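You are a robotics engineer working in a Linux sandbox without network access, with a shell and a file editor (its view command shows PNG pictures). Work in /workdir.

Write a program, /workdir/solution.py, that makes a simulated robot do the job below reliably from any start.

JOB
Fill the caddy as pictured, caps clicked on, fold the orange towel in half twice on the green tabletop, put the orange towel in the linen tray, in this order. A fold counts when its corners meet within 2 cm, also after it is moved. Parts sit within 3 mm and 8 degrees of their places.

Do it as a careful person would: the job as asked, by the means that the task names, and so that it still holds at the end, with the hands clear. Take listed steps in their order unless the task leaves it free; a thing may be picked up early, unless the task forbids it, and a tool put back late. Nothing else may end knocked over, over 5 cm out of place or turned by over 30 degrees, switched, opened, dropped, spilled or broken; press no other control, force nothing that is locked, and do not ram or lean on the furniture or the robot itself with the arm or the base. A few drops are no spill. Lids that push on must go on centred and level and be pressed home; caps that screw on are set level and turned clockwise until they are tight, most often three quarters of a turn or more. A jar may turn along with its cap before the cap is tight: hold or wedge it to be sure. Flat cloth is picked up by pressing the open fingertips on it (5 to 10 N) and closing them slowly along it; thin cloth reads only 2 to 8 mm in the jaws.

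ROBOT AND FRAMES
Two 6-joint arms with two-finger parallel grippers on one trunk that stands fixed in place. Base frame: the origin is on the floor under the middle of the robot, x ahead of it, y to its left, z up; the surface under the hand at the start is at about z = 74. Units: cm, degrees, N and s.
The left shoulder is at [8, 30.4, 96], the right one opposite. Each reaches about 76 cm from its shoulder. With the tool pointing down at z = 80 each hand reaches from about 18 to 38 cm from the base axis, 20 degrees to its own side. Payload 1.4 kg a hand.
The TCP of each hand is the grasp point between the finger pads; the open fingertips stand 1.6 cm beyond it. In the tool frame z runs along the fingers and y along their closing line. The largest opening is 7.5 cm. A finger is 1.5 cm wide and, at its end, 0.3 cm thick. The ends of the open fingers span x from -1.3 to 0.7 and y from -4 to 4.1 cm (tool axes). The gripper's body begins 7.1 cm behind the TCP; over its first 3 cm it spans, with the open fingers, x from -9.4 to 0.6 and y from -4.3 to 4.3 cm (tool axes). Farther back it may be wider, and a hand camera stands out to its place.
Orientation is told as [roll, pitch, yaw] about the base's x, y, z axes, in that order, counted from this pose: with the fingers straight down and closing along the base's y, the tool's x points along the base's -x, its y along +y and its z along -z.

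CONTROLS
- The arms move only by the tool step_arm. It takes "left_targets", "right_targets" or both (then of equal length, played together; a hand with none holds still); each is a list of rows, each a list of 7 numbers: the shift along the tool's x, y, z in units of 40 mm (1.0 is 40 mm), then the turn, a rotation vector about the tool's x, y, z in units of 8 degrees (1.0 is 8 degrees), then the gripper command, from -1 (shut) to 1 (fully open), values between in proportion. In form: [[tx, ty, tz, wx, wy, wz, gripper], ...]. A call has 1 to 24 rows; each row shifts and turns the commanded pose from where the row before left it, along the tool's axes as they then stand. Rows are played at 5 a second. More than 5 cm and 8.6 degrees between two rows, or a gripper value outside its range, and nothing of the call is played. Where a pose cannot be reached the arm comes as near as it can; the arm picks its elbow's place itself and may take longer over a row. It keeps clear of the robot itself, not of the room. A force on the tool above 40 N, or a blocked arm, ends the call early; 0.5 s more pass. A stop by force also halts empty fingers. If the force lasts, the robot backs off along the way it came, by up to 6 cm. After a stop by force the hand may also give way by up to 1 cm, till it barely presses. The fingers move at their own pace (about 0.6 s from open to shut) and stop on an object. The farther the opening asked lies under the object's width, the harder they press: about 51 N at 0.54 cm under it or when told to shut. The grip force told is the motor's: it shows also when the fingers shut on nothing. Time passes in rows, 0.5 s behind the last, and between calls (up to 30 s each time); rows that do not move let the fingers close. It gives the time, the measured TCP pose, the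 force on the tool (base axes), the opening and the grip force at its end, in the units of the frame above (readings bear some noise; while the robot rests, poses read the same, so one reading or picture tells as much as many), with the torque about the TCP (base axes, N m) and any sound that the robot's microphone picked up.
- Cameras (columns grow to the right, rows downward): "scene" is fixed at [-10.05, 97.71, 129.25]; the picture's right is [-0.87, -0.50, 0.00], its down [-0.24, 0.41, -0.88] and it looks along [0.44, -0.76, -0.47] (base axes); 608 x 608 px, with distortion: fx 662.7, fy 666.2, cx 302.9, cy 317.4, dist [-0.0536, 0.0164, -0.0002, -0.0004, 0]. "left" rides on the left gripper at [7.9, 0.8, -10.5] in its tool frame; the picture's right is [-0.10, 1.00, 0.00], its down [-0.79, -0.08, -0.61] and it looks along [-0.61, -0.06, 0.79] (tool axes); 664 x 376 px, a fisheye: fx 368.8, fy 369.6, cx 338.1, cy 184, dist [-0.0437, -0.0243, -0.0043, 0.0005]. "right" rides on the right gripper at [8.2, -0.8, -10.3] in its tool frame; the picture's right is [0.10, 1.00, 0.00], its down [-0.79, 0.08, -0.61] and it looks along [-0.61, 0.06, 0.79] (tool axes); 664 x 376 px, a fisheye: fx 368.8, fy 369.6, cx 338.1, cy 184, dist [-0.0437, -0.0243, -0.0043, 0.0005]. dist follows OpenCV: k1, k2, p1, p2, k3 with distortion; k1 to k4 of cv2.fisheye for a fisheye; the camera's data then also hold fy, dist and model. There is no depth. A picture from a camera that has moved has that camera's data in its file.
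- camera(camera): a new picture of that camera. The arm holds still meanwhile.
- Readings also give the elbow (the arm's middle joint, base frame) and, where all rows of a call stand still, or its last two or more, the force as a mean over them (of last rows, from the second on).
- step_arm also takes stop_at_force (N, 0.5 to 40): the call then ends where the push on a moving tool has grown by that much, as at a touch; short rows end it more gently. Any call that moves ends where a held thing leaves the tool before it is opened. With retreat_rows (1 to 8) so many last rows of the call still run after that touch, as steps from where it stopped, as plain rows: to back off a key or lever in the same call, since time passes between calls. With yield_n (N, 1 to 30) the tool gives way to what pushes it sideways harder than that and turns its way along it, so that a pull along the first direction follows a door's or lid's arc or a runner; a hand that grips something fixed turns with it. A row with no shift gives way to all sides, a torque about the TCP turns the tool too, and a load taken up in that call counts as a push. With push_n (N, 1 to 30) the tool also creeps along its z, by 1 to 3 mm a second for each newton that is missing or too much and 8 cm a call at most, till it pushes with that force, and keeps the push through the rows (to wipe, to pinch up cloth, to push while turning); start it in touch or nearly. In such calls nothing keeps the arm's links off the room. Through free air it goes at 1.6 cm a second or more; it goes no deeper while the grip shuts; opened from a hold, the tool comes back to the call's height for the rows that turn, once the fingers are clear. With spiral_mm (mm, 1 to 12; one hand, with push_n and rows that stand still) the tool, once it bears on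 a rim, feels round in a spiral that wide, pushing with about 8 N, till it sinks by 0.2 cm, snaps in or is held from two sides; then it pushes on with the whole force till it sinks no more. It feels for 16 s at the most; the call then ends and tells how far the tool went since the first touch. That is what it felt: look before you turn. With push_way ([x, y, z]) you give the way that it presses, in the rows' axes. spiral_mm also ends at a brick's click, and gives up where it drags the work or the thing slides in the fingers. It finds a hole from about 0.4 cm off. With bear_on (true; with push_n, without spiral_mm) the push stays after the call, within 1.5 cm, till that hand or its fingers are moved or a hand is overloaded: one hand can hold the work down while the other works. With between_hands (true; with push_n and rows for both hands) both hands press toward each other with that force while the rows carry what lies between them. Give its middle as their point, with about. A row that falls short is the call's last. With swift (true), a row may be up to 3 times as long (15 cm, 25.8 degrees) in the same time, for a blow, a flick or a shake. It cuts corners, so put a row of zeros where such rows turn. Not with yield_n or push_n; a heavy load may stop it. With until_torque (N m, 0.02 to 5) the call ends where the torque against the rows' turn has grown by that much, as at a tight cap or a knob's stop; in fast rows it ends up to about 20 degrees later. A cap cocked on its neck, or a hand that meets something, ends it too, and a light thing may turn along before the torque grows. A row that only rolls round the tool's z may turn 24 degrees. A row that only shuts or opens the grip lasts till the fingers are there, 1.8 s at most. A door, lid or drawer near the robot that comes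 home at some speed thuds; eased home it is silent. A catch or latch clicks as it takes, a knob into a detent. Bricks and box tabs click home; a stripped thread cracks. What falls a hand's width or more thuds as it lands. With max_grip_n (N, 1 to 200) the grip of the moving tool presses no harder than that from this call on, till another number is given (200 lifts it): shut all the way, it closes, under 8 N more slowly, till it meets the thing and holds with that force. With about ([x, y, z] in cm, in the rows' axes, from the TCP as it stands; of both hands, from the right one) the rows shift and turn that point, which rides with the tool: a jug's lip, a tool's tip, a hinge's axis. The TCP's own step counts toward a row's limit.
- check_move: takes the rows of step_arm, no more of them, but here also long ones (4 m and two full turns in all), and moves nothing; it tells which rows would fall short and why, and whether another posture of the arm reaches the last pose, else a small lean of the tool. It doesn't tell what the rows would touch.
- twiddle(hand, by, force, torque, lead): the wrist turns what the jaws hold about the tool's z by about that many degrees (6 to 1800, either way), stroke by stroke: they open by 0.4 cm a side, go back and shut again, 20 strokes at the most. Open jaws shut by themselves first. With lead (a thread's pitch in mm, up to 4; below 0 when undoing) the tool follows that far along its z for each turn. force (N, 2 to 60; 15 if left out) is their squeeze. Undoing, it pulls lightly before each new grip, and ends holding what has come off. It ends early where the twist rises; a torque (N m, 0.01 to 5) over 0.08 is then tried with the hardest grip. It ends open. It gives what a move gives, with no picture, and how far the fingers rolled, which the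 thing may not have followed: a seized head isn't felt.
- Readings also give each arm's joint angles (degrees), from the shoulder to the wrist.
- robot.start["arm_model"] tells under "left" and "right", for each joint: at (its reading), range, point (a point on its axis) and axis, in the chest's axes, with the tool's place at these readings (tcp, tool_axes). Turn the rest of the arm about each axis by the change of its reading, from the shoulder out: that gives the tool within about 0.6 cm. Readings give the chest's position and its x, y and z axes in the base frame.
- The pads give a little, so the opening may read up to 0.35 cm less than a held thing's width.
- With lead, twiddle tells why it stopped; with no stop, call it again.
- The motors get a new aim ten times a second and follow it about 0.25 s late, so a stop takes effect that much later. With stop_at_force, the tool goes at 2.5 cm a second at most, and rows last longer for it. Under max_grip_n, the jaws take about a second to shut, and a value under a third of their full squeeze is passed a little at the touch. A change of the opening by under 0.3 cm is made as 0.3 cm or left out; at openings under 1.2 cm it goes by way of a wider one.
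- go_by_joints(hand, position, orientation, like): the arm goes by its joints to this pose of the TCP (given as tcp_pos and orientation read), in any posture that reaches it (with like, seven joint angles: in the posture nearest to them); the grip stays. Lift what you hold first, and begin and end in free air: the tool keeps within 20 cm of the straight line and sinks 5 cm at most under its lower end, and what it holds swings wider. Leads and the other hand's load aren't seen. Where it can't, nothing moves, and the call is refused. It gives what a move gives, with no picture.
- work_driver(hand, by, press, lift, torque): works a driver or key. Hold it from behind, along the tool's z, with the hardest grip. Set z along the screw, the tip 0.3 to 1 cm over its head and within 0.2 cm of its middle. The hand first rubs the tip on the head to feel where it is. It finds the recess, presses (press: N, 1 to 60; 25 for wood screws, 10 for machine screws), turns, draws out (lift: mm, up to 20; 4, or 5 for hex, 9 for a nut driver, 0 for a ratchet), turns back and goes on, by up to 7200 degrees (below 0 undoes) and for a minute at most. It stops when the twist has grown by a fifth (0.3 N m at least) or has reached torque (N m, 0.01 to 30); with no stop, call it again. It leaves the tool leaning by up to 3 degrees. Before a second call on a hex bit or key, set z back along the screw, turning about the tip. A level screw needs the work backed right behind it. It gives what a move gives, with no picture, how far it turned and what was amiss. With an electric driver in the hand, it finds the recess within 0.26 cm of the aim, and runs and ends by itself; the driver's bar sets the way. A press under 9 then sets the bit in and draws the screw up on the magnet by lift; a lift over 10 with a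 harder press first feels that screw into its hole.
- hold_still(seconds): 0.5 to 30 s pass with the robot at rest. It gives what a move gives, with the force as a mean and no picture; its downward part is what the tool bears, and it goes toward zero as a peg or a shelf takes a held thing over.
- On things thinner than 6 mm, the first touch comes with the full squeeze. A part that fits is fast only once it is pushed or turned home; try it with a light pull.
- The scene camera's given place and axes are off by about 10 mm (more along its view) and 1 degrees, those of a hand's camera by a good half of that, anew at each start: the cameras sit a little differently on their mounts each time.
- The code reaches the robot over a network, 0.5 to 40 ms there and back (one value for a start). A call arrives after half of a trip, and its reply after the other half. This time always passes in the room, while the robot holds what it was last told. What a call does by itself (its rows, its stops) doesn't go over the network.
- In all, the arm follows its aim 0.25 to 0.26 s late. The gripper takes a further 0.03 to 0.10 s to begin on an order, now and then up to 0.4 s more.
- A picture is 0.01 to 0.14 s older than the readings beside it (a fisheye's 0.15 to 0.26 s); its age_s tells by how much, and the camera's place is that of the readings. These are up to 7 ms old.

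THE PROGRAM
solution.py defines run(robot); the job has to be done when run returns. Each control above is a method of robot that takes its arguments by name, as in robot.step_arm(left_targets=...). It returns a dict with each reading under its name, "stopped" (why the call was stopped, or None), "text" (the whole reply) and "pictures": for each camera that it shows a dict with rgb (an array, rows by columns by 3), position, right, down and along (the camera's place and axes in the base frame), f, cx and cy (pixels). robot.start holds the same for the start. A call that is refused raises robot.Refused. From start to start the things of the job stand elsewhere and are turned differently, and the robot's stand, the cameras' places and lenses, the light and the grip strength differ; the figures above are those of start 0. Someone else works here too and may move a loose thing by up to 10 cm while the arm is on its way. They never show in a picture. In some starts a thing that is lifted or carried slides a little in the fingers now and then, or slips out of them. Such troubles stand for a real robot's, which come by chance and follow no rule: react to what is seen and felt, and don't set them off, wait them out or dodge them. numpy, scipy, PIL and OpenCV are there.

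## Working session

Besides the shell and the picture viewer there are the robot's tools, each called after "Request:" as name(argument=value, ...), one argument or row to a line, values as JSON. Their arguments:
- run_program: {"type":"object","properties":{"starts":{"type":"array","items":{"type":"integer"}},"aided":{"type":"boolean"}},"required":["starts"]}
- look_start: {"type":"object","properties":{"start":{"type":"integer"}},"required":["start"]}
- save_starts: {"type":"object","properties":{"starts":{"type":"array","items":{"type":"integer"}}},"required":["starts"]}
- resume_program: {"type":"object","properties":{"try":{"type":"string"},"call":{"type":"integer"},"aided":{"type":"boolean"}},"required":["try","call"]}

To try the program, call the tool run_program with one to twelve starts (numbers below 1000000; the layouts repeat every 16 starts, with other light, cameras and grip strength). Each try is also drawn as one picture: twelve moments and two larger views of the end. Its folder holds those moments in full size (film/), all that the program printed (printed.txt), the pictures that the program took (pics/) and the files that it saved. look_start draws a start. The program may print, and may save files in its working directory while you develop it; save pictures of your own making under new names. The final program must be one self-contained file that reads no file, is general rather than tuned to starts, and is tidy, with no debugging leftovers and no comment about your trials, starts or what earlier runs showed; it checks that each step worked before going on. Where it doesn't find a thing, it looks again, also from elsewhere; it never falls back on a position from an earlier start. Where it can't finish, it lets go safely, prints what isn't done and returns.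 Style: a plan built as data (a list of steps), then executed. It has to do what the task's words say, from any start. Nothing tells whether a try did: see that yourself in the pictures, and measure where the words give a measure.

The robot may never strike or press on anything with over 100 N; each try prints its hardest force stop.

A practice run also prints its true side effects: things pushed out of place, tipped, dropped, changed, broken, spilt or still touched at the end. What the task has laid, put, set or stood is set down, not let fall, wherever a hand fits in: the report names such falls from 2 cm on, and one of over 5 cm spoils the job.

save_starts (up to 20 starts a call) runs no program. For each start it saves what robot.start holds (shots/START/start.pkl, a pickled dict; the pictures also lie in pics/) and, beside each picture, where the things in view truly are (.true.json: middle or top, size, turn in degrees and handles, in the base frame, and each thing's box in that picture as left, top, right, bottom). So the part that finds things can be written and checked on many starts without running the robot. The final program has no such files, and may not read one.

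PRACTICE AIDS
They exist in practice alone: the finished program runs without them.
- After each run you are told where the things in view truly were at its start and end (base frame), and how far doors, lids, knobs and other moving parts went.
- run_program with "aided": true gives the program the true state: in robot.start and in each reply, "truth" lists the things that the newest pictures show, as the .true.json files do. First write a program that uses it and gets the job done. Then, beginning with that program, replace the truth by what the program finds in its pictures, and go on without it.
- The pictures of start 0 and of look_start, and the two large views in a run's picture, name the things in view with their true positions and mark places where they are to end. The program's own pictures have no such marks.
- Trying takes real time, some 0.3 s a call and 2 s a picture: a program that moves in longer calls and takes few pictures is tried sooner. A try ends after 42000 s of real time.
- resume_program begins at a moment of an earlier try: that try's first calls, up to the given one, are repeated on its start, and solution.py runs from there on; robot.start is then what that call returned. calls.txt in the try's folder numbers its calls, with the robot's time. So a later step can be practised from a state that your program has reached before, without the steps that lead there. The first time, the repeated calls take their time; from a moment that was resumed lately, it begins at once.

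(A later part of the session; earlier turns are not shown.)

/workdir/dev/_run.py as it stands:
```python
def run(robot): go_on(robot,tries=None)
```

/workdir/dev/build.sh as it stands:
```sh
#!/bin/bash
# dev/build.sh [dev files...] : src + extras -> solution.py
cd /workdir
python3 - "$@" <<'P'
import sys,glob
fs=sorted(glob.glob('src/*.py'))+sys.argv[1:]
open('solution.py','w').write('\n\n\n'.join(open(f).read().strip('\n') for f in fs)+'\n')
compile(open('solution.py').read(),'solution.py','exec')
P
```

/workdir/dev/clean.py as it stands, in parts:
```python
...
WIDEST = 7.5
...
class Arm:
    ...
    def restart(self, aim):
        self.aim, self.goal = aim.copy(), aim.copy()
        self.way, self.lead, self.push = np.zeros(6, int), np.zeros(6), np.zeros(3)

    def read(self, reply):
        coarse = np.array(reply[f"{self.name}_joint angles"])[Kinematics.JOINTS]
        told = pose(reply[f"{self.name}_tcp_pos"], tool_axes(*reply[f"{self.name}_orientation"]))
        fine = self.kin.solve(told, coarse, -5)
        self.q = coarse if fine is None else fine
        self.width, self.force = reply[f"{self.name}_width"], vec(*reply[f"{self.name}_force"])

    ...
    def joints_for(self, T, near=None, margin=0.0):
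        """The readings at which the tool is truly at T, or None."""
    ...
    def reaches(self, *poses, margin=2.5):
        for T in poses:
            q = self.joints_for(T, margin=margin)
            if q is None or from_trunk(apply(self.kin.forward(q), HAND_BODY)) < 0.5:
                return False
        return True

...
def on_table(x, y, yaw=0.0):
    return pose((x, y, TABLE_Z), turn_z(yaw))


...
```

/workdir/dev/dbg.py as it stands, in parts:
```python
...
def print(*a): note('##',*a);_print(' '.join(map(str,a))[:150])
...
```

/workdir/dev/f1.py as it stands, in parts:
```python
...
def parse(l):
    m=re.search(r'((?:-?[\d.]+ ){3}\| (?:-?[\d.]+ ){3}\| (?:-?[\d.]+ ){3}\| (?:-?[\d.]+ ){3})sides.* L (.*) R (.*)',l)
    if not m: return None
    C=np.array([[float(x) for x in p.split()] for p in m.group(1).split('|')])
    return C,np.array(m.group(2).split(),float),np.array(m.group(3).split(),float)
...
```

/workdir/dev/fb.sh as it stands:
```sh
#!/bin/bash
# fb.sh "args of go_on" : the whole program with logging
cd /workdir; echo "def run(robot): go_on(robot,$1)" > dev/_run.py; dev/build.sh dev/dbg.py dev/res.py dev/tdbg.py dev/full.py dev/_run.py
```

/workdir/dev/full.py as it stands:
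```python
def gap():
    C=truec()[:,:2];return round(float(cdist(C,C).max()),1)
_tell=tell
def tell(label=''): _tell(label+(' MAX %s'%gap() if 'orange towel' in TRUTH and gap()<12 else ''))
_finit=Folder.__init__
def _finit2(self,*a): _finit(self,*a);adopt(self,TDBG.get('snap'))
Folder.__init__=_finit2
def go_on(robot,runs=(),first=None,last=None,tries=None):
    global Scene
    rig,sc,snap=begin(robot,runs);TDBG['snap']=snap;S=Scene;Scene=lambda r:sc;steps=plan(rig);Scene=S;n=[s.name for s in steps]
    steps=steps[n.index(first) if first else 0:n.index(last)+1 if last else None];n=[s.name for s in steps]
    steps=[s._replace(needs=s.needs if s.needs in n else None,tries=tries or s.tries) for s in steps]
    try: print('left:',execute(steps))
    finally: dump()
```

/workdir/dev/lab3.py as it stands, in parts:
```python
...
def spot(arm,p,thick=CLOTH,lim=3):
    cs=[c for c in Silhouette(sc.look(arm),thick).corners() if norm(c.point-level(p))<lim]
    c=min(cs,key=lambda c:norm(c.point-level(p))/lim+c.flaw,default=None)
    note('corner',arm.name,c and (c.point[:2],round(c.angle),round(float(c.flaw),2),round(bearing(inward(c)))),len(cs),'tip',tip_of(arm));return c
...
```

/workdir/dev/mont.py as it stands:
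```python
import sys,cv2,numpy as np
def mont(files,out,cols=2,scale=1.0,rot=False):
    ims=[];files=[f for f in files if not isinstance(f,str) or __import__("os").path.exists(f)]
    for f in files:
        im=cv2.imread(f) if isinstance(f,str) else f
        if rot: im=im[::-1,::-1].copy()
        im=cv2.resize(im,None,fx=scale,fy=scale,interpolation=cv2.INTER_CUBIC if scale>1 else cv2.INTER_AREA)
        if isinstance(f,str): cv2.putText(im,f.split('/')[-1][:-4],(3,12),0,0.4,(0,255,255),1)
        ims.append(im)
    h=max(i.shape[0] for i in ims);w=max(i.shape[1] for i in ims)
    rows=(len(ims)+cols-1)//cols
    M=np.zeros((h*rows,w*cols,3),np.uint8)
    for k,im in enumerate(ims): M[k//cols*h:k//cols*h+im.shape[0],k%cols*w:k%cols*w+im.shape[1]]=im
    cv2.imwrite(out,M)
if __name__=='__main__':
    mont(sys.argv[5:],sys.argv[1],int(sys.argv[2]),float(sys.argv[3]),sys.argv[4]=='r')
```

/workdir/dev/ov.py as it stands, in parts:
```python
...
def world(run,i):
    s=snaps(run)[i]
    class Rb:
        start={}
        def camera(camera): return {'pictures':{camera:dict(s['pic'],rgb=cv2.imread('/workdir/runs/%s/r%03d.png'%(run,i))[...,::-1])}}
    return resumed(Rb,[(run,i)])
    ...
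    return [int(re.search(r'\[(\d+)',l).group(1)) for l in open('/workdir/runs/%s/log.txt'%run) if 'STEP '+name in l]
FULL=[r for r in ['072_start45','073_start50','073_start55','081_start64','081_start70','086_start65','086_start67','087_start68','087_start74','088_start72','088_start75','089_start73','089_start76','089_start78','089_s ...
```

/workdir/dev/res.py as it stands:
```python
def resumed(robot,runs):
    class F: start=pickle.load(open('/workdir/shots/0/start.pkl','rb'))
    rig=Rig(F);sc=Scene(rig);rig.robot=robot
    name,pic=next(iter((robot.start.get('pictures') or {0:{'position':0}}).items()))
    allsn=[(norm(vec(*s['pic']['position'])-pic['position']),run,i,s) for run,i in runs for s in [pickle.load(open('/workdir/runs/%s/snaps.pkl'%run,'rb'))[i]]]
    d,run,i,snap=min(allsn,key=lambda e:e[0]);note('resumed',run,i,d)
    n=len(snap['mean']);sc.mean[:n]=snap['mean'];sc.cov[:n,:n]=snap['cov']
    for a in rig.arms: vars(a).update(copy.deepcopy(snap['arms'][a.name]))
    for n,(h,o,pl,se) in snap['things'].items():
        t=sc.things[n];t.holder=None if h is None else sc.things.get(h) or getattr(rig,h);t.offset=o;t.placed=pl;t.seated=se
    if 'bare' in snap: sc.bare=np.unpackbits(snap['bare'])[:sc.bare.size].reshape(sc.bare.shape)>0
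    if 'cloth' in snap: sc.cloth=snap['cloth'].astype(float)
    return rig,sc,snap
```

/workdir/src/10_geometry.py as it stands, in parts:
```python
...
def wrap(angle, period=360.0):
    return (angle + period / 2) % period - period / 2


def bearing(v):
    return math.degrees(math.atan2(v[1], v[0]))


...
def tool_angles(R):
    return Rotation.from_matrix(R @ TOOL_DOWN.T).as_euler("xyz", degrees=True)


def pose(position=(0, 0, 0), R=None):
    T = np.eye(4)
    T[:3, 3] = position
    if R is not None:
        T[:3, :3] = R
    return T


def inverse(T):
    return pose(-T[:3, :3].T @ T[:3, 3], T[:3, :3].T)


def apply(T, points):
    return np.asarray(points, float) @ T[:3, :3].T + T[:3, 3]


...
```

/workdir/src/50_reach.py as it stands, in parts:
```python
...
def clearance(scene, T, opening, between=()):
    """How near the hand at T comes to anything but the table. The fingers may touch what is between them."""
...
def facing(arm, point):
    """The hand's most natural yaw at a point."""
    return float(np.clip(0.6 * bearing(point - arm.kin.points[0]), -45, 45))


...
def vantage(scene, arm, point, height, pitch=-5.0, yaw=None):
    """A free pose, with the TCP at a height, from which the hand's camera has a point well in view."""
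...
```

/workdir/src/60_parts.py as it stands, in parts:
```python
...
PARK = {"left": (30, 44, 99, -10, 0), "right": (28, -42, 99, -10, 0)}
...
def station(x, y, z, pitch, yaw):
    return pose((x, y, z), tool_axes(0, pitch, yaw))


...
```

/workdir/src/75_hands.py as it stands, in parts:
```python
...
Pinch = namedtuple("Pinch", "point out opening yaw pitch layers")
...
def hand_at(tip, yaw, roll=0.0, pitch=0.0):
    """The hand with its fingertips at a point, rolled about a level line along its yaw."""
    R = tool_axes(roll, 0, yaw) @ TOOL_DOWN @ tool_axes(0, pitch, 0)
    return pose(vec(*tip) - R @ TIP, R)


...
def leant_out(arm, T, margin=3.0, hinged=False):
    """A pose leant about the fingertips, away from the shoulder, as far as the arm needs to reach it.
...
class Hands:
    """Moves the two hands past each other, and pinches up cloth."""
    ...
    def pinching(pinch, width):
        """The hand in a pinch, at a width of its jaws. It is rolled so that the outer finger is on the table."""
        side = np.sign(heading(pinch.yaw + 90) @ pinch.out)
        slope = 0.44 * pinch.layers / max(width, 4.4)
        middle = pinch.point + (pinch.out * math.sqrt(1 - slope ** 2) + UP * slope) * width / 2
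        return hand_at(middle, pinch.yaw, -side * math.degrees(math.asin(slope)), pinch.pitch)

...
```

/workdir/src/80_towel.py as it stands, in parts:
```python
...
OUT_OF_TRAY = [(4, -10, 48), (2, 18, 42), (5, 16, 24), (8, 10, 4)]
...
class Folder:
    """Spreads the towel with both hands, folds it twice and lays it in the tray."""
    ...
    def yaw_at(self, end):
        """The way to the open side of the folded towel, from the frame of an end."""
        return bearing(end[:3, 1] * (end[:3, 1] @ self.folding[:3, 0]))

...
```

```bash
cd /workdir && sed -i "s/'089_start79'\] if/'089_start79','091_start85','091_start87','091_start88','091_start108'] if/" dev/ov.py && cat > dev/n5.py <<'EOF'
exec(open('/workdir/dev/ov.py').read())
for run in FULL:
    L=open('runs/%s/log.txt'%run).read()
    m=re.findall(r'\[(\d+) c\d+\] s\d+ in tray',L)
    if not m or run<'081': continue
    n=int(m[-1]);rig,sc,snap=world(run,n);F=Folder(rig,sc);F.folding=snap['state']['folding']
    for a in rig.arms: a.q=a.joints_for(station(*PARK[a.name]));a.restart(a.q)
    tray=sc.tray.pose();tray=on_table(*tray[:2,3],wrap(bearing(tray[:3,0])+90,180)-90)
    print(run,tray[:2,3],round(sc.tray.spot[2]),round(bearing(tray[:3,0])))
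    for arm,g in ((rig.left,F.folding@pose((16.5,24,0))),(rig.right,on_table(*apply(tray, (-12.8, 8.3, 0))[:2], F.yaw_at(tray)))):
        s=''
        for beyond,pitch in ((4,10),(8,0),(0,22)):
            T=vantage(sc,arm,apply(g,(beyond,0,1.5)),85.,pitch,bearing(g[:3,0])-90)
            s+=' %s %s'%(apply(inverse(g),apply(T,arm.mount[:3,3])).round(),tool_angles(T[:3,:3]).round())
        print('  ',arm.name,s)
    arm=rig.right;tips = [apply(tray, (-8, 0, 30)), *apply(F.folding, OUT_OF_TRAY)]
    pinch = Pinch(apply(tray, (-8, 0, 2.6)), tray[:3, 0], WIDEST, F.yaw_at(tray), 0, 0)
    print('   out',arm.reaches(Hands.pinching(pinch,7.5),Hands.pinching(pinch,0)),[(t.round().tolist(),round(clearance(sc,leant_out(arm,hand_at(t,facing(arm,t))),0))) for t in tips])
EOF
python3 dev/n5.py; grep -n "def wrap" -A4 src/10_geometry.py; grep -h "\] tray \[" runs/091_start87/log.txt
```

```text
081_start70 [ 39.67 -39.33] -89 -89
   left  [ 4. 12. 21.] [  0.   0. -95.] [ 4. 16. 20.] [  0. -10. -80.] [ 0.  8. 23.] [  0.  12. -95.]
   right  [ 4.  6. 23.] [  0.  10. -89.] [ 8.  9. 21.] [  0.   0. -89.] [ 0.  1. 24.] [ -0.  22. -89.]
   out True [([39.0, -31.0, 104.0], 14), ([32.0, -27.0, 122.0], 18), ([33.0, 1.0, 116.0], 17), ([35.0, -1.0, 98.0], 23), ([38.0, -8.0, 78.0], 12)]
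086_start65 [ 49.54 -25.08] -72 -72
   left  [ 4.  6. 23.] [  0.  10. -75.] [ 8.  9. 21.] [  0.   0. -75.] [ 0.  1. 24.] [ -0.  22. -75.]
   right  [ 7.  5. 23.] [   0.   10. -102.] [-8. 14. 18.] [ -0. -20. -22.] [ 0.  1. 24.] [  0.  22. -87.]
   out True [([47.0, -17.0, 104.0], 21), ([38.0, -15.0, 122.0], 17), ([29.0, 12.0, 116.0], 19), ([33.0, 11.0, 98.0], 20), ([37.0, 6.0, 78.0], 12)]
086_start67 [ 43.01 -38.81] -89 -89
   left  [ 4. 12. 21.] [  0.   0. -90.] [ 8. 17. 18.] [  0. -20. -90.] [ 0.  8. 23.] [  0.  12. -90.]
   right  [ 4.  6. 23.] [  0.  10. -89.] [ 9.  3. 23.] [   0.   10. -104.] [-0.  1. 24.] [  0.  22. -89.]
   out True [([43.0, -31.0, 104.0], 16), ([36.0, -25.0, 122.0], 18), ([34.0, 3.0, 116.0], 20), ([37.0, 1.0, 98.0], 24), ([40.0, -5.0, 78.0], 12)]
087_start68 [ 38.8  -36.36] -89 -89
   left  [ 4.  6. 23.] [  0.  10. -90.] [ 8. 12. 21.] [  0.   0. -90.] [ 0.  4. 24.] [ -0.  22. -90.]
   right  [ 4.  6. 23.] [ -0.  10. -89.] [ 8.  9. 21.] [  0.   0. -89.] [ 0.  1. 24.] [ -0.  22. -89.]
   out True [([39.0, -28.0, 104.0], 13), ([33.0, -24.0, 122.0], 18), ([31.0, 4.0, 116.0], 19), ([34.0, 2.0, 98.0], 21), ([37.0, -4.0, 78.0], 11)]
087_start74 [ 40.91 -37.84] -89 -89
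   left  [ 4.  9. 23.] [  0.  10. -90.] [ 8. 17. 20.] [ -0. -10. -90.] [ 0.  5. 23.] [  0.  12. -90.]
   right  [ 4.  6. 23.] [  0.  10. -89.] [10.  9. 21.] [   0.    0. -104.] [ 0.  1. 24.] [  0.  22. -89.]
   out True [([41.0, -30.0, 104.0], 14), ([35.0, -24.0, 122.0], 18), ([33.0, 4.0, 116.0], 20), ([36.0, 2.0, 98.0], 23), ([39.0, -4.0, 78.0], 12)]
088_start72 [ 43.05 -26.49] -81 -81
   left  [ 4.  6. 23.] [  0.  10. -85.] [ 8.  9. 21.] [  0.   0. -85.] [ 0.  1. 24.] [ -0.  22. -85.]
   right  [ 4.  6. 23.] [ -0.  10. -81.] [ 9.  3. 23.] [  0.  10. -96.] [ 0.  1. 24.] [  0.  22. -81.]
   out True [([42.0, -19.0, 104.0], 17), ([33.0, -16.0, 122.0], 17), ([28.0, 12.0, 116.0], 19), ([32.0, 10.0, 98.0], 20), ([35.0, 5.0, 78.0], 10)]
088_start75 [ 39.88 -33.52] -89 -89
   left  [ 4.  6. 23.] [  0.  10. -90.] [ 8.  9. 21.] [  0.   0. -90.] [ 0.  1. 24.] [ -0.  22. -90.]
   right  [ 4.  6. 23.] [ -0.  10. -89.] [ 8.  9. 21.] [  0.   0. -89.] [ 0.  1. 24.] [  0.  22. -89.]
   out True [([40.0, -26.0, 104.0], 14), ([34.0, -20.0, 122.0], 18), ([32.0, 8.0, 116.0], 22), ([35.0, 6.0, 98.0], 22), ([38.0, 0.0, 78.0], 12)]
089_start73 [ 39.76 -29.03] -88 -88
   left  [ 4.  6. 23.] [  0.  10. -90.] [ 8.  9. 21.] [  0.   0. -90.] [ 0.  1. 24.] [ -0.  22. -90.]
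   right  [ 4.  6. 23.] [ -0.  10. -88.] [ 8.  6. 21.] [  0.   0. -88.] [ 0.  1. 24.] [ -0.  22. -88.]
   out True [([39.0, -21.0, 104.0], 15), ([34.0, -18.0, 122.0], 18), ([32.0, 10.0, 116.0], 22), ([35.0, 8.0, 98.0], 22), ([38.0, 2.0, 78.0], 12)]
089_start76 [ 38.13 -40.62] -92 -92
   left  [ 4. 12. 21.] [  0.   0. -95.] [ 4. 16. 20.] [  0. -10. -80.] [ 0.  8. 23.] [  0.  12. -95.]
   right  [ 4.  6. 23.] [  0.  10. -92.] [ 8.  9. 21.] [  0.   0. -92.] [ 0.  1. 24.] [  0.  22. -92.]
   out True [([38.0, -33.0, 104.0], 12), ([32.0, -27.0, 122.0], 17), ([33.0, 1.0, 116.0], 17), ([35.0, -1.0, 98.0], 22), ([38.0, -8.0, 78.0], 12)]
089_start78 [ 38.36 -32.81] -87 -87
   left  [ 4.  6. 23.] [  0.  10. -90.] [ 8.  9. 21.] [  0.   0. -90.] [ 0.  1. 23.] [ -0.  22. -90.]
   right  [ 4.  6. 23.] [  0.  10. -87.] [ 8.  9. 21.] [  0.   0. -87.] [ 0.  1. 24.] [  0.  22. -87.]
   out True [([38.0, -25.0, 104.0], 12), ([31.0, -20.0, 122.0], 17), ([29.0, 8.0, 116.0], 21), ([32.0, 6.0, 98.0], 20), ([35.0, 0.0, 78.0], 10)]
089_start79 [ 37.36 -33.81] -91 -91
   left  [ 4.  6. 23.] [  0.  10. -90.] [ 8.  9. 21.] [  0.   0. -90.] [ 0.  1. 24.] [ -0.  22. -90.]
   right  [ 4.  6. 23.] [  0.  10. -91.] [ 8.  9. 21.] [  0.   0. -91.] [ 0.  1. 24.] [  0.  22. -91.]
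   out True [([38.0, -26.0, 104.0], 12), ([31.0, -21.0, 122.0], 17), ([29.0, 7.0, 116.0], 20), ([32.0, 5.0, 98.0], 20), ([35.0, -1.0, 78.0], 10)]
091_start85 [ 44.7  -24.74] -77 -77
   left  [ 4.  6. 23.] [  0.  10. -80.] [ 8.  9. 21.] [  0.   0. -80.] [ 0.  1. 24.] [  0.  22. -80.]
   right  [ 5.  5. 22.] [  0.  10. -92.] [ 8. -1. 23.] [  0.  20. -92.] [ 0.  1. 23.] [ -0.  22. -77.]
   out True [([43.0, -17.0, 104.0], 19), ([36.0, -16.0, 122.0], 18), ([29.0, 11.0, 116.0], 19), ([32.0, 10.0, 98.0], 20), ([36.0, 4.0, 78.0], 11)]
091_start87 [ 41.55 -36.05] -87 -87
   left  [ 4.  9. 23.] [  0.  10. -90.] [ 8. 17. 20.] [ -0. -10. -90.] [ 0.  5. 23.] [  0.  12. -90.]
   right  [ 4.  6. 23.] [  0.  10. -87.] [10.  9. 21.] [   0.    0. -102.] [ 0.  1. 24.] [  0.  22. -87.]
   out True [([41.0, -28.0, 104.0], 15), ([35.0, -24.0, 122.0], 18), ([33.0, 4.0, 116.0], 20), ([36.0, 2.0, 98.0], 23), ([39.0, -4.0, 78.0], 12)]
091_start88 [ 42.7 -27.5] -81 -81
   left  [ 4.  6. 23.] [  0.  10. -85.] [ 8.  9. 21.] [  0.   0. -85.] [ 0.  1. 24.] [ -0.  22. -85.]
   right  [ 4.  6. 23.] [  0.  10. -81.] [ 9.  5. 23.] [  0.  10. -96.] [-0.  1. 24.] [  0.  22. -81.]
   out True [([41.0, -20.0, 104.0], 16), ([33.0, -16.0, 122.0], 17), ([28.0, 12.0, 116.0], 19), ([32.0, 10.0, 98.0], 20), ([35.0, 5.0, 78.0], 10)]
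091_start108 [ 37.84 -41.19] -93 -93
   left  [ 4. 12. 21.] [  0.   0. -95.] [ 4. 16. 20.] [  0. -10. -80.] [ 0.  8. 23.] [  0.  12. -95.]
   right  [ 4.  6. 23.] [ -0.  10. -93.] [ 8.  9. 21.] [  0.   0. -93.] [ 0.  1. 24.] [  0.  22. -93.]
   out True [([38.0, -33.0, 104.0], 12), ([32.0, -27.0, 122.0], 17), ([33.0, 1.0, 116.0], 17), ([35.0, -1.0, 98.0], 22), ([38.0, -8.0, 78.0], 12)]
63:def wrap(angle, period=360.0):
64-    return (angle + period / 2) % period - period / 2
65-
66-
67-def bearing(v):
  [113 c317] tray [ 46.37 -46.16] 0.35990621550504903 [ 46.38 -55.16] 0.36229439681383724 [47.6, -45.5, 76.2]
  [114 c324] tray [ 46.38 -55.03] 0.6024553778252084 [ 46.38 -55.16] 0.36229439681383724 [48.1, -54.2, 76.2]
  [174 c635] tray [ 46.42 -54.95] 0.6697125858155175 [ 41.37 -35.71] -88.63607090581581 [48.1, -54.2, 76.2]
  [175 c643] tray [ 41.55 -36.05] -87.13953972598841 [ 41.37 -35.71] -88.63607090581581 [42.7, -35.8, 76.2]
  [178 c659] tray [ 41.57 -36.11] -87.16938777613461 [ 46.38 -46.16] 0.36229439681383724 [42.7, -35.8, 76.2]
  [179 c667] tray [ 46.01 -46.3 ] -0.9308961256789416 [ 46.38 -46.16] 0.36229439681383724 [47.1, -45.7, 76.2]
```

```bash
cd /workdir && dev/fb.sh "tries=None" && python3 -c "
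import ast;ast.parse(open('solution.py').read())"
```

```text
(no output)
```

Request:
run_program(
  starts=[80,81,82,83,86,90],
  aided=true,
)

```text
start 80: the program ran to its end; ended at 1885 s after 1112 calls; force stops 0; side effects: none; picture: runs/092_start80/film.png
truly, at the start (base frame, cm): shampoo bottle middle [19.2, 56.8, 79.1], turned -134.0 degrees; shower gel bottle middle [36.9, 20.3, 79.1], turned 151.0 degrees; conditioner bottle middle [21.8, 31.2, 79.1], turned 36.0 degrees; tooth mug middle [19.0, 41.0, 77.5], turned -3.0 degrees; guest soap middle [34.1, 50.4, 75.1], turned -88.0 degrees; small nail brush middle [27.1, 49.6, 75.2], turned 32.0 degrees; shower coin middle [28.3, 24.3, 75.8], turned -100.0 degrees; blue bottle cap middle [29.1, 12.2, 75.0], turned 49.0 degrees; green bottle cap middle [44.3, 18.5, 75.0], turned 83.0 degrees; pink bottle cap middle [27.5, 37.0, 75.0], turned 96.0 degrees; orange towel middle [40.3, -12.3, 76.0], its own corners [[39.9, -6.4, 74.2], [48.2, -20.5, 74.3], [40.5, -25.2, 75.0], [33.3, 2.5, 74.3]], 26% lying open; green tabletop top [47.0, -1.0, 74.0], turned 90.0 degrees; kit basket top [37.0, -36.2, 74.4], turned -98.0 degrees; linen tray middle [37.0, -36.2, 76.2], turned -98.0 degrees; shower caddy middle [45.0, 36.5, 75.7], turned -90.0 degrees; token holder middle [28.5, 24.2, 74.7], turned -100.0 degrees
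truly, at the end (base frame, cm): shampoo bottle middle [48.2, 43.7, 79.9], turned -164.0 degrees; shower gel bottle middle [48.3, 37.5, 79.9], turned 163.0 degrees; conditioner bottle middle [48.3, 31.3, 79.9], turned -3.0 degrees; tooth mug middle [42.0, 44.2, 78.3], turned 114.0 degrees; guest soap middle [41.8, 38.3, 75.9], turned -90.0 degrees; small nail brush middle [41.9, 31.5, 76.1], turned 90.0 degrees; shower coin middle [48.4, 26.8, 76.1], turned -90.0 degrees; blue bottle cap middle [48.2, 43.7, 84.9], turned 108.0 degrees; green bottle cap middle [48.3, 37.5, 84.9], turned 102.0 degrees; pink bottle cap middle [48.3, 31.3, 84.9], turned 87.0 degrees; orange towel middle [42.0, -10.9, 75.8], its own corners [[22.6, 5.9, 76.0], [51.8, -24.5, 74.3], [51.6, -20.8, 77.3], [35.3, -4.6, 74.3]], 30% lying open; green tabletop top [47.0, -1.0, 74.0], turned 90.0 degrees; kit basket top [36.8, -36.2, 74.4], turned -98.0 degrees; linen tray middle [36.8, -36.2, 76.2], turned -98.0 degrees; shower caddy middle [45.0, 36.5, 75.7], turned -90.0 degrees; token holder middle [28.4, 24.4, 74.7], turned -100.0 degrees
soap: stopped in row 6 (left hand): the held thing left the tool; the commanded pose is now the measured one
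mug: it does not show where it was
fold the towel again: the towel's edges do not meet
spread the towel: something is in the left hand's way
spread the towel: something is in the left hand's way
spread the towel: something is in the left hand's way
spread the towel: something is in the left hand's way
spread the towel: the arm did not follow
spread the towel: the arm did not follow
spread the towel: the arm did not follow
spread the towel: the arm did not follow
left: ['spread the towel', 'fold the towel once', 'fold the towel again', 'put the towel in the tray', 'see that it lies folded']

start 81: the program ran to its end; ended at 3255 s after 1858 calls; force stops 0; side effects: none; picture: runs/092_start81/film.png
truly, at the start (base frame, cm): shampoo bottle middle [27.8, 36.4, 79.1], turned -49.0 degrees; shower gel bottle middle [40.7, 53.6, 79.1], turned 42.0 degrees; conditioner bottle middle [29.3, 44.8, 79.1], turned -96.0 degrees; tooth mug middle [33.3, 10.8, 77.5], turned 109.0 degrees; guest soap middle [22.1, 43.4, 75.1], turned -174.0 degrees; small nail brush middle [29.1, 56.2, 75.2], turned 31.0 degrees; shower coin middle [32.6, 27.5, 75.8], turned -115.0 degrees; blue bottle cap middle [22.4, 11.2, 75.0], turned 5.0 degrees; green bottle cap middle [38.9, 43.5, 75.0], turned 108.0 degrees; pink bottle cap middle [54.0, 18.7, 75.0], turned -25.0 degrees; orange towel middle [41.3, -12.2, 76.1], its own corners [[37.8, -7.5, 74.2], [52.2, -15.1, 74.3], [48.3, -23.4, 74.8], [29.3, -4.9, 74.3]], 26% lying open; green tabletop top [52.0, -1.0, 74.0], turned 90.0 degrees; kit basket top [41.0, -38.6, 74.4], turned -108.0 degrees; token holder middle [32.8, 27.4, 74.7], turned -115.0 degrees; shower caddy middle [50.0, 36.5, 75.7], turned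 -90.0 degrees
truly, at the end (base frame, cm): shampoo bottle middle [53.2, 43.7, 79.9], turned -43.0 degrees; shower gel bottle middle [53.3, 37.5, 79.9], turned 37.0 degrees; conditioner bottle middle [53.3, 31.3, 79.9], turned -105.0 degrees; tooth mug middle [46.9, 44.3, 78.3], turned 140.0 degrees; guest soap middle [46.8, 38.2, 75.9], turned -89.0 degrees; small nail brush middle [46.8, 31.4, 76.1], turned 90.0 degrees; shower coin middle [53.2, 26.8, 76.1], turned -90.0 degrees; blue bottle cap middle [53.2, 43.7, 84.9], turned -22.0 degrees; green bottle cap middle [53.3, 37.5, 84.9], turned 110.0 degrees; pink bottle cap middle [53.3, 31.3, 84.9], turned -26.0 degrees; orange towel middle [39.6, -38.4, 75.6], its own corners [[30.2, -28.2, 74.7], [31.0, -28.7, 77.6], [29.7, -28.3, 76.1], [29.8, -28.6, 75.6]], 26% lying open; green tabletop top [52.0, -1.0, 74.0], turned 90.0 degrees; kit basket top [40.3, -38.4, 74.4], turned -109.0 degrees; linen tray middle [40.3, -38.4, 76.2], turned -109.0 degrees; token holder middle [32.4, 27.9, 74.7], turned -115.0 degrees; shower caddy middle [49.9, 36.5, 75.7], turned -90.0 degrees
blue cap: the arm did not follow
see that it lies folded: forced
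spread the towel: the right hand gets no hold of the towel
spread the towel: the right hand gets no hold of the towel
fold the towel again: the towel's edges do not meet
left: []

start 82: the program ran to its end; ended at 3092 s after 1741 calls; force stops 0; side effects: none; picture: runs/092_start82/film.png
truly, at the start (base frame, cm): shampoo bottle middle [30.0, 36.7, 79.1], turned -24.0 degrees; shower gel bottle middle [41.6, -1.3, 79.1], turned 56.0 degrees; conditioner bottle middle [23.8, 22.1, 79.1], turned -7.0 degrees; tooth mug middle [32.0, 49.6, 77.5], turned -137.0 degrees; guest soap middle [34.2, 7.7, 75.1], turned 158.0 degrees; small nail brush middle [37.7, 32.1, 75.2], turned 124.0 degrees; shower coin middle [45.4, 11.8, 75.8], turned -110.0 degrees; blue bottle cap middle [33.5, 42.7, 75.0], turned -45.0 degrees; green bottle cap middle [35.9, 16.7, 75.0], turned -14.0 degrees; pink bottle cap middle [27.6, 28.6, 75.0], turned 55.0 degrees; orange towel middle [43.0, -15.5, 76.2], its own corners [[39.0, -11.4, 74.2], [54.1, -17.4, 74.3], [50.9, -25.7, 75.2], [30.7, -9.9, 74.3]], 25% lying open; green tabletop top [52.0, -11.0, 74.0], turned 90.0 degrees; kit basket top [50.5, -45.3, 74.4], turned -84.0 degrees; token holder middle [45.6, 11.7, 74.7], turned -110.0 degrees; shower caddy middle [50.0, 26.5, 75.7], turned -90.0 degrees; leaflet middle [70.8, 21.8, 87.3], turned -82.0 degrees
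truly, at the end (base frame, cm): shampoo bottle middle [53.2, 33.7, 79.9], turned -12.0 degrees; shower gel bottle middle [53.2, 27.5, 79.9], turned 137.0 degrees; conditioner bottle middle [53.4, 21.3, 79.9], turned -30.0 degrees; tooth mug middle [47.0, 34.3, 78.3], turned -156.0 degrees; guest soap middle [46.8, 28.3, 75.9], turned -90.0 degrees; small nail brush middle [46.8, 21.5, 76.1], turned 90.0 degrees; shower coin middle [53.4, 16.8, 76.1], turned -90.0 degrees; blue bottle cap middle [53.2, 33.7, 84.9], turned -6.0 degrees; green bottle cap middle [53.2, 27.5, 84.9], turned -5.0 degrees; pink bottle cap middle [53.4, 21.3, 84.9], turned 96.0 degrees; orange towel middle [49.6, -46.0, 75.7], its own corners [[39.3, -39.0, 76.2], [36.8, -39.4, 74.7], [37.9, -39.0, 75.5], [37.7, -40.6, 76.7]], 26% lying open; green tabletop top [52.0, -11.0, 74.0], turned 90.0 degrees; kit basket top [50.0, -45.5, 74.4], turned -85.0 degrees; linen tray middle [50.0, -45.5, 76.2], turned -85.0 degrees; shower caddy middle [50.0, 26.5, 75.7], turned -90.0 degrees; token holder middle [45.4, 11.8, 74.7], turned -110.0 degrees
blue bottle: stopped in row 5 (left hand): the held thing left the tool; the commanded pose is now the measured one
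pink bottle: stopped in row 5 (left hand): the held thing left the tool; the commanded pose is now the measured one
green cap: it has been moved
spread the towel: the towel will not spread
see that it lies folded: forced
left: []

start 83: the program ran to its end; ended at 2570 s after 1468 calls; force stops 0; side effects: none; picture: runs/092_start83/film.png
truly, at the start (base frame, cm): shampoo bottle middle [37.8, 28.3, 79.1], turned 106.0 degrees; shower gel bottle middle [30.6, 25.3, 79.1], turned -142.0 degrees; conditioner bottle middle [23.1, 5.9, 79.1], turned -79.0 degrees; tooth mug middle [50.5, 47.9, 77.5], turned 121.0 degrees; guest soap middle [30.7, 37.0, 75.1], turned -88.0 degrees; small nail brush middle [21.5, 41.3, 75.2], turned -54.0 degrees; shower coin middle [31.2, 18.1, 75.8], turned -92.0 degrees; blue bottle cap middle [21.6, 31.5, 75.0], turned -120.0 degrees; green bottle cap middle [22.4, 26.7, 75.0], turned 0.0 degrees; pink bottle cap middle [32.9, 11.2, 75.0], turned -81.0 degrees; orange towel middle [49.4, -18.9, 76.1], its own corners [[45.7, -14.4, 74.2], [60.3, -21.5, 74.3], [56.7, -29.7, 74.9], [37.4, -12.3, 74.3]], 25% lying open; green tabletop top [52.0, -11.0, 74.0], turned 90.0 degrees; kit basket top [37.1, -47.9, 74.4], turned -92.0 degrees; token holder middle [31.4, 18.1, 74.7], turned -92.0 degrees; shower caddy middle [50.0, 26.5, 75.7], turned -90.0 degrees
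truly, at the end (base frame, cm): shampoo bottle middle [53.3, 33.8, 79.9], turned 105.0 degrees; shower gel bottle middle [53.4, 27.5, 79.9], turned -132.0 degrees; conditioner bottle middle [53.3, 21.4, 79.9], turned -49.0 degrees; tooth mug middle [47.1, 34.3, 78.3], turned 110.0 degrees; guest soap middle [46.9, 28.2, 75.9], turned -90.0 degrees; small nail brush middle [46.9, 21.5, 76.1], turned -91.0 degrees; shower coin middle [53.2, 16.9, 76.1], turned -90.0 degrees; blue bottle cap middle [53.3, 33.8, 84.9], turned 102.0 degrees; green bottle cap middle [53.4, 27.5, 84.9], turned 89.0 degrees; pink bottle cap middle [53.3, 21.4, 84.9], turned -70.0 degrees; orange towel middle [36.3, -47.1, 75.6], its own corners [[24.0, -40.1, 75.3], [24.4, -39.7, 75.8], [25.4, -39.6, 76.5], [24.8, -39.9, 74.8]], 26% lying open; green tabletop top [52.0, -11.0, 74.0], turned 90.0 degrees; kit basket top [36.9, -47.9, 74.4], turned -93.0 degrees; linen tray middle [36.9, -47.9, 76.2], turned -93.0 degrees; token holder middle [30.8, 18.5, 74.7], turned -92.0 degrees; shower caddy middle [50.0, 26.5, 75.7], turned -90.0 degrees
soap: it does not go in
soap: the arm did not follow
brush: the arm did not follow
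fold the towel again: the towel's edges do not meet
spread the towel: the arm did not follow
see that it lies folded: forced
left: []

start 86: the program ran to its end; ended at 2291 s after 1275 calls; force stops 0; side effects: none; picture: runs/092_start86/film.png
truly, at the start (base frame, cm): shampoo bottle middle [24.6, 28.2, 79.1], turned 1.0 degrees; shower gel bottle middle [28.5, -0.4, 79.1], turned 148.0 degrees; conditioner bottle middle [34.4, 21.5, 79.1], turned 110.0 degrees; tooth mug middle [45.8, 37.9, 77.5], turned -63.0 degrees; guest soap middle [29.7, 37.9, 75.1], turned -67.0 degrees; small nail brush middle [25.7, 15.6, 75.2], turned -87.0 degrees; shower coin middle [27.2, 6.6, 75.8], turned -86.0 degrees; blue bottle cap middle [36.5, 13.9, 75.0], turned 55.0 degrees; green bottle cap middle [35.9, 33.3, 75.0], turned 33.0 degrees; pink bottle cap middle [44.9, 0.4, 75.0], turned 131.0 degrees; orange towel middle [48.7, -17.5, 76.1], its own corners [[46.1, -12.3, 74.2], [58.8, -22.5, 74.3], [53.4, -29.6, 75.1], [37.9, -8.0, 74.3]], 25% lying open; green tabletop top [52.0, -16.0, 74.0], turned 90.0 degrees; kit basket top [41.6, -56.8, 74.4], turned -77.0 degrees; token holder middle [27.4, 6.6, 74.7], turned -86.0 degrees; shower caddy middle [50.0, 21.5, 75.7], turned -90.0 degrees; leaflet middle [70.0, 10.8, 87.3], turned -97.0 degrees
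truly, at the end (base frame, cm): shampoo bottle middle [53.3, 28.7, 79.9], turned -27.0 degrees; shower gel bottle middle [53.3, 22.5, 79.9], turned 178.0 degrees; conditioner bottle middle [53.3, 16.4, 79.9], turned 120.0 degrees; tooth mug middle [46.9, 29.3, 78.3], turned -74.0 degrees; guest soap middle [46.8, 23.2, 75.9], turned 90.0 degrees; small nail brush middle [46.8, 16.4, 76.1], turned 90.0 degrees; shower coin middle [53.4, 11.8, 76.1], turned -90.0 degrees; blue bottle cap middle [53.3, 28.7, 84.9], turned 74.0 degrees; green bottle cap middle [53.3, 22.5, 84.9], turned 22.0 degrees; pink bottle cap middle [53.3, 16.4, 84.9], turned 142.0 degrees; orange towel middle [41.0, -56.6, 75.6], its own corners [[28.5, -52.7, 76.7], [28.0, -52.5, 74.7], [27.3, -52.9, 75.3], [27.6, -52.9, 76.2]], 26% lying open; green tabletop top [52.0, -16.0, 74.0], turned 90.0 degrees; kit basket top [41.6, -56.7, 74.4], turned -78.0 degrees; linen tray middle [41.6, -56.7, 76.2], turned -78.0 degrees; shower caddy middle [50.0, 21.5, 75.7], turned -90.0 degrees
see that it lies folded: forced
spread the towel: the right hand cannot reach [32.4 20.2 78.6]
fold the towel again: the towel's edges do not meet
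left: []

start 90: the program ran to its end; ended at 3559 s after 2013 calls; force stops 0; side effects: none; picture: runs/092_start90/film.png
truly, at the start (base frame, cm): shampoo bottle middle [43.5, 15.9, 79.1], turned 150.0 degrees; shower gel bottle middle [36.1, 39.2, 79.1], turned -68.0 degrees; conditioner bottle middle [34.0, 21.7, 79.1], turned -30.0 degrees; tooth mug middle [47.8, 49.6, 77.5], turned -149.0 degrees; guest soap middle [46.0, 39.0, 75.1], turned -144.0 degrees; small nail brush middle [35.3, 49.8, 75.2], turned 8.0 degrees; shower coin middle [34.3, 15.4, 75.8], turned -91.0 degrees; blue bottle cap middle [47.1, 59.6, 75.0], turned -149.0 degrees; green bottle cap middle [44.7, 29.3, 75.0], turned -167.0 degrees; pink bottle cap middle [43.6, 9.5, 75.0], turned -108.0 degrees; orange towel middle [48.4, -9.9, 76.1], its own corners [[48.3, -4.1, 74.2], [55.8, -18.5, 74.3], [48.0, -22.5, 75.4], [42.1, 5.3, 74.3]], 26% lying open; green tabletop top [62.0, -1.0, 74.0], turned 90.0 degrees; kit basket top [56.4, -45.9, 74.4], turned -81.0 degrees; token holder middle [34.5, 15.4, 74.7], turned -91.0 degrees
truly, at the end (base frame, cm): shampoo bottle middle [63.1, 43.7, 79.9], turned 176.0 degrees; shower gel bottle middle [63.2, 37.5, 79.9], turned -72.0 degrees; conditioner bottle middle [63.2, 31.4, 79.9], turned -21.0 degrees; tooth mug middle [56.8, 44.3, 78.3], turned -159.0 degrees; guest soap middle [56.8, 38.3, 75.9], turned -90.0 degrees; small nail brush middle [56.7, 31.5, 76.1], turned 90.0 degrees; shower coin middle [63.2, 26.9, 76.1], turned -89.0 degrees; blue bottle cap middle [63.1, 43.7, 84.9], turned -158.0 degrees; green bottle cap middle [63.2, 37.5, 84.9], turned -159.0 degrees; pink bottle cap middle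 [63.2, 31.4, 84.9], turned -37.0 degrees; orange towel middle [55.5, -46.3, 75.6], its own corners [[41.9, -42.5, 76.2], [42.1, -42.6, 75.5], [42.5, -41.9, 74.7], [43.5, -41.5, 77.0]], 26% lying open; green tabletop top [62.0, -1.0, 74.0], turned 90.0 degrees; kit basket top [56.0, -46.0, 74.4], turned -82.0 degrees; token holder middle [34.0, 15.8, 74.7], turned -92.0 degrees; linen tray middle [56.0, -46.0, 76.2], turned -82.0 degrees; shower caddy middle [59.9, 36.5, 75.7], turned -90.0 degrees
see that it lies folded: forced
spread the towel: the right hand gets no hold of the towel
fold the towel again: the towel's edges do not meet
fold the towel again: the towel's edges do not meet
spread the towel: the right hand gets no hold of the towel
left: []
```

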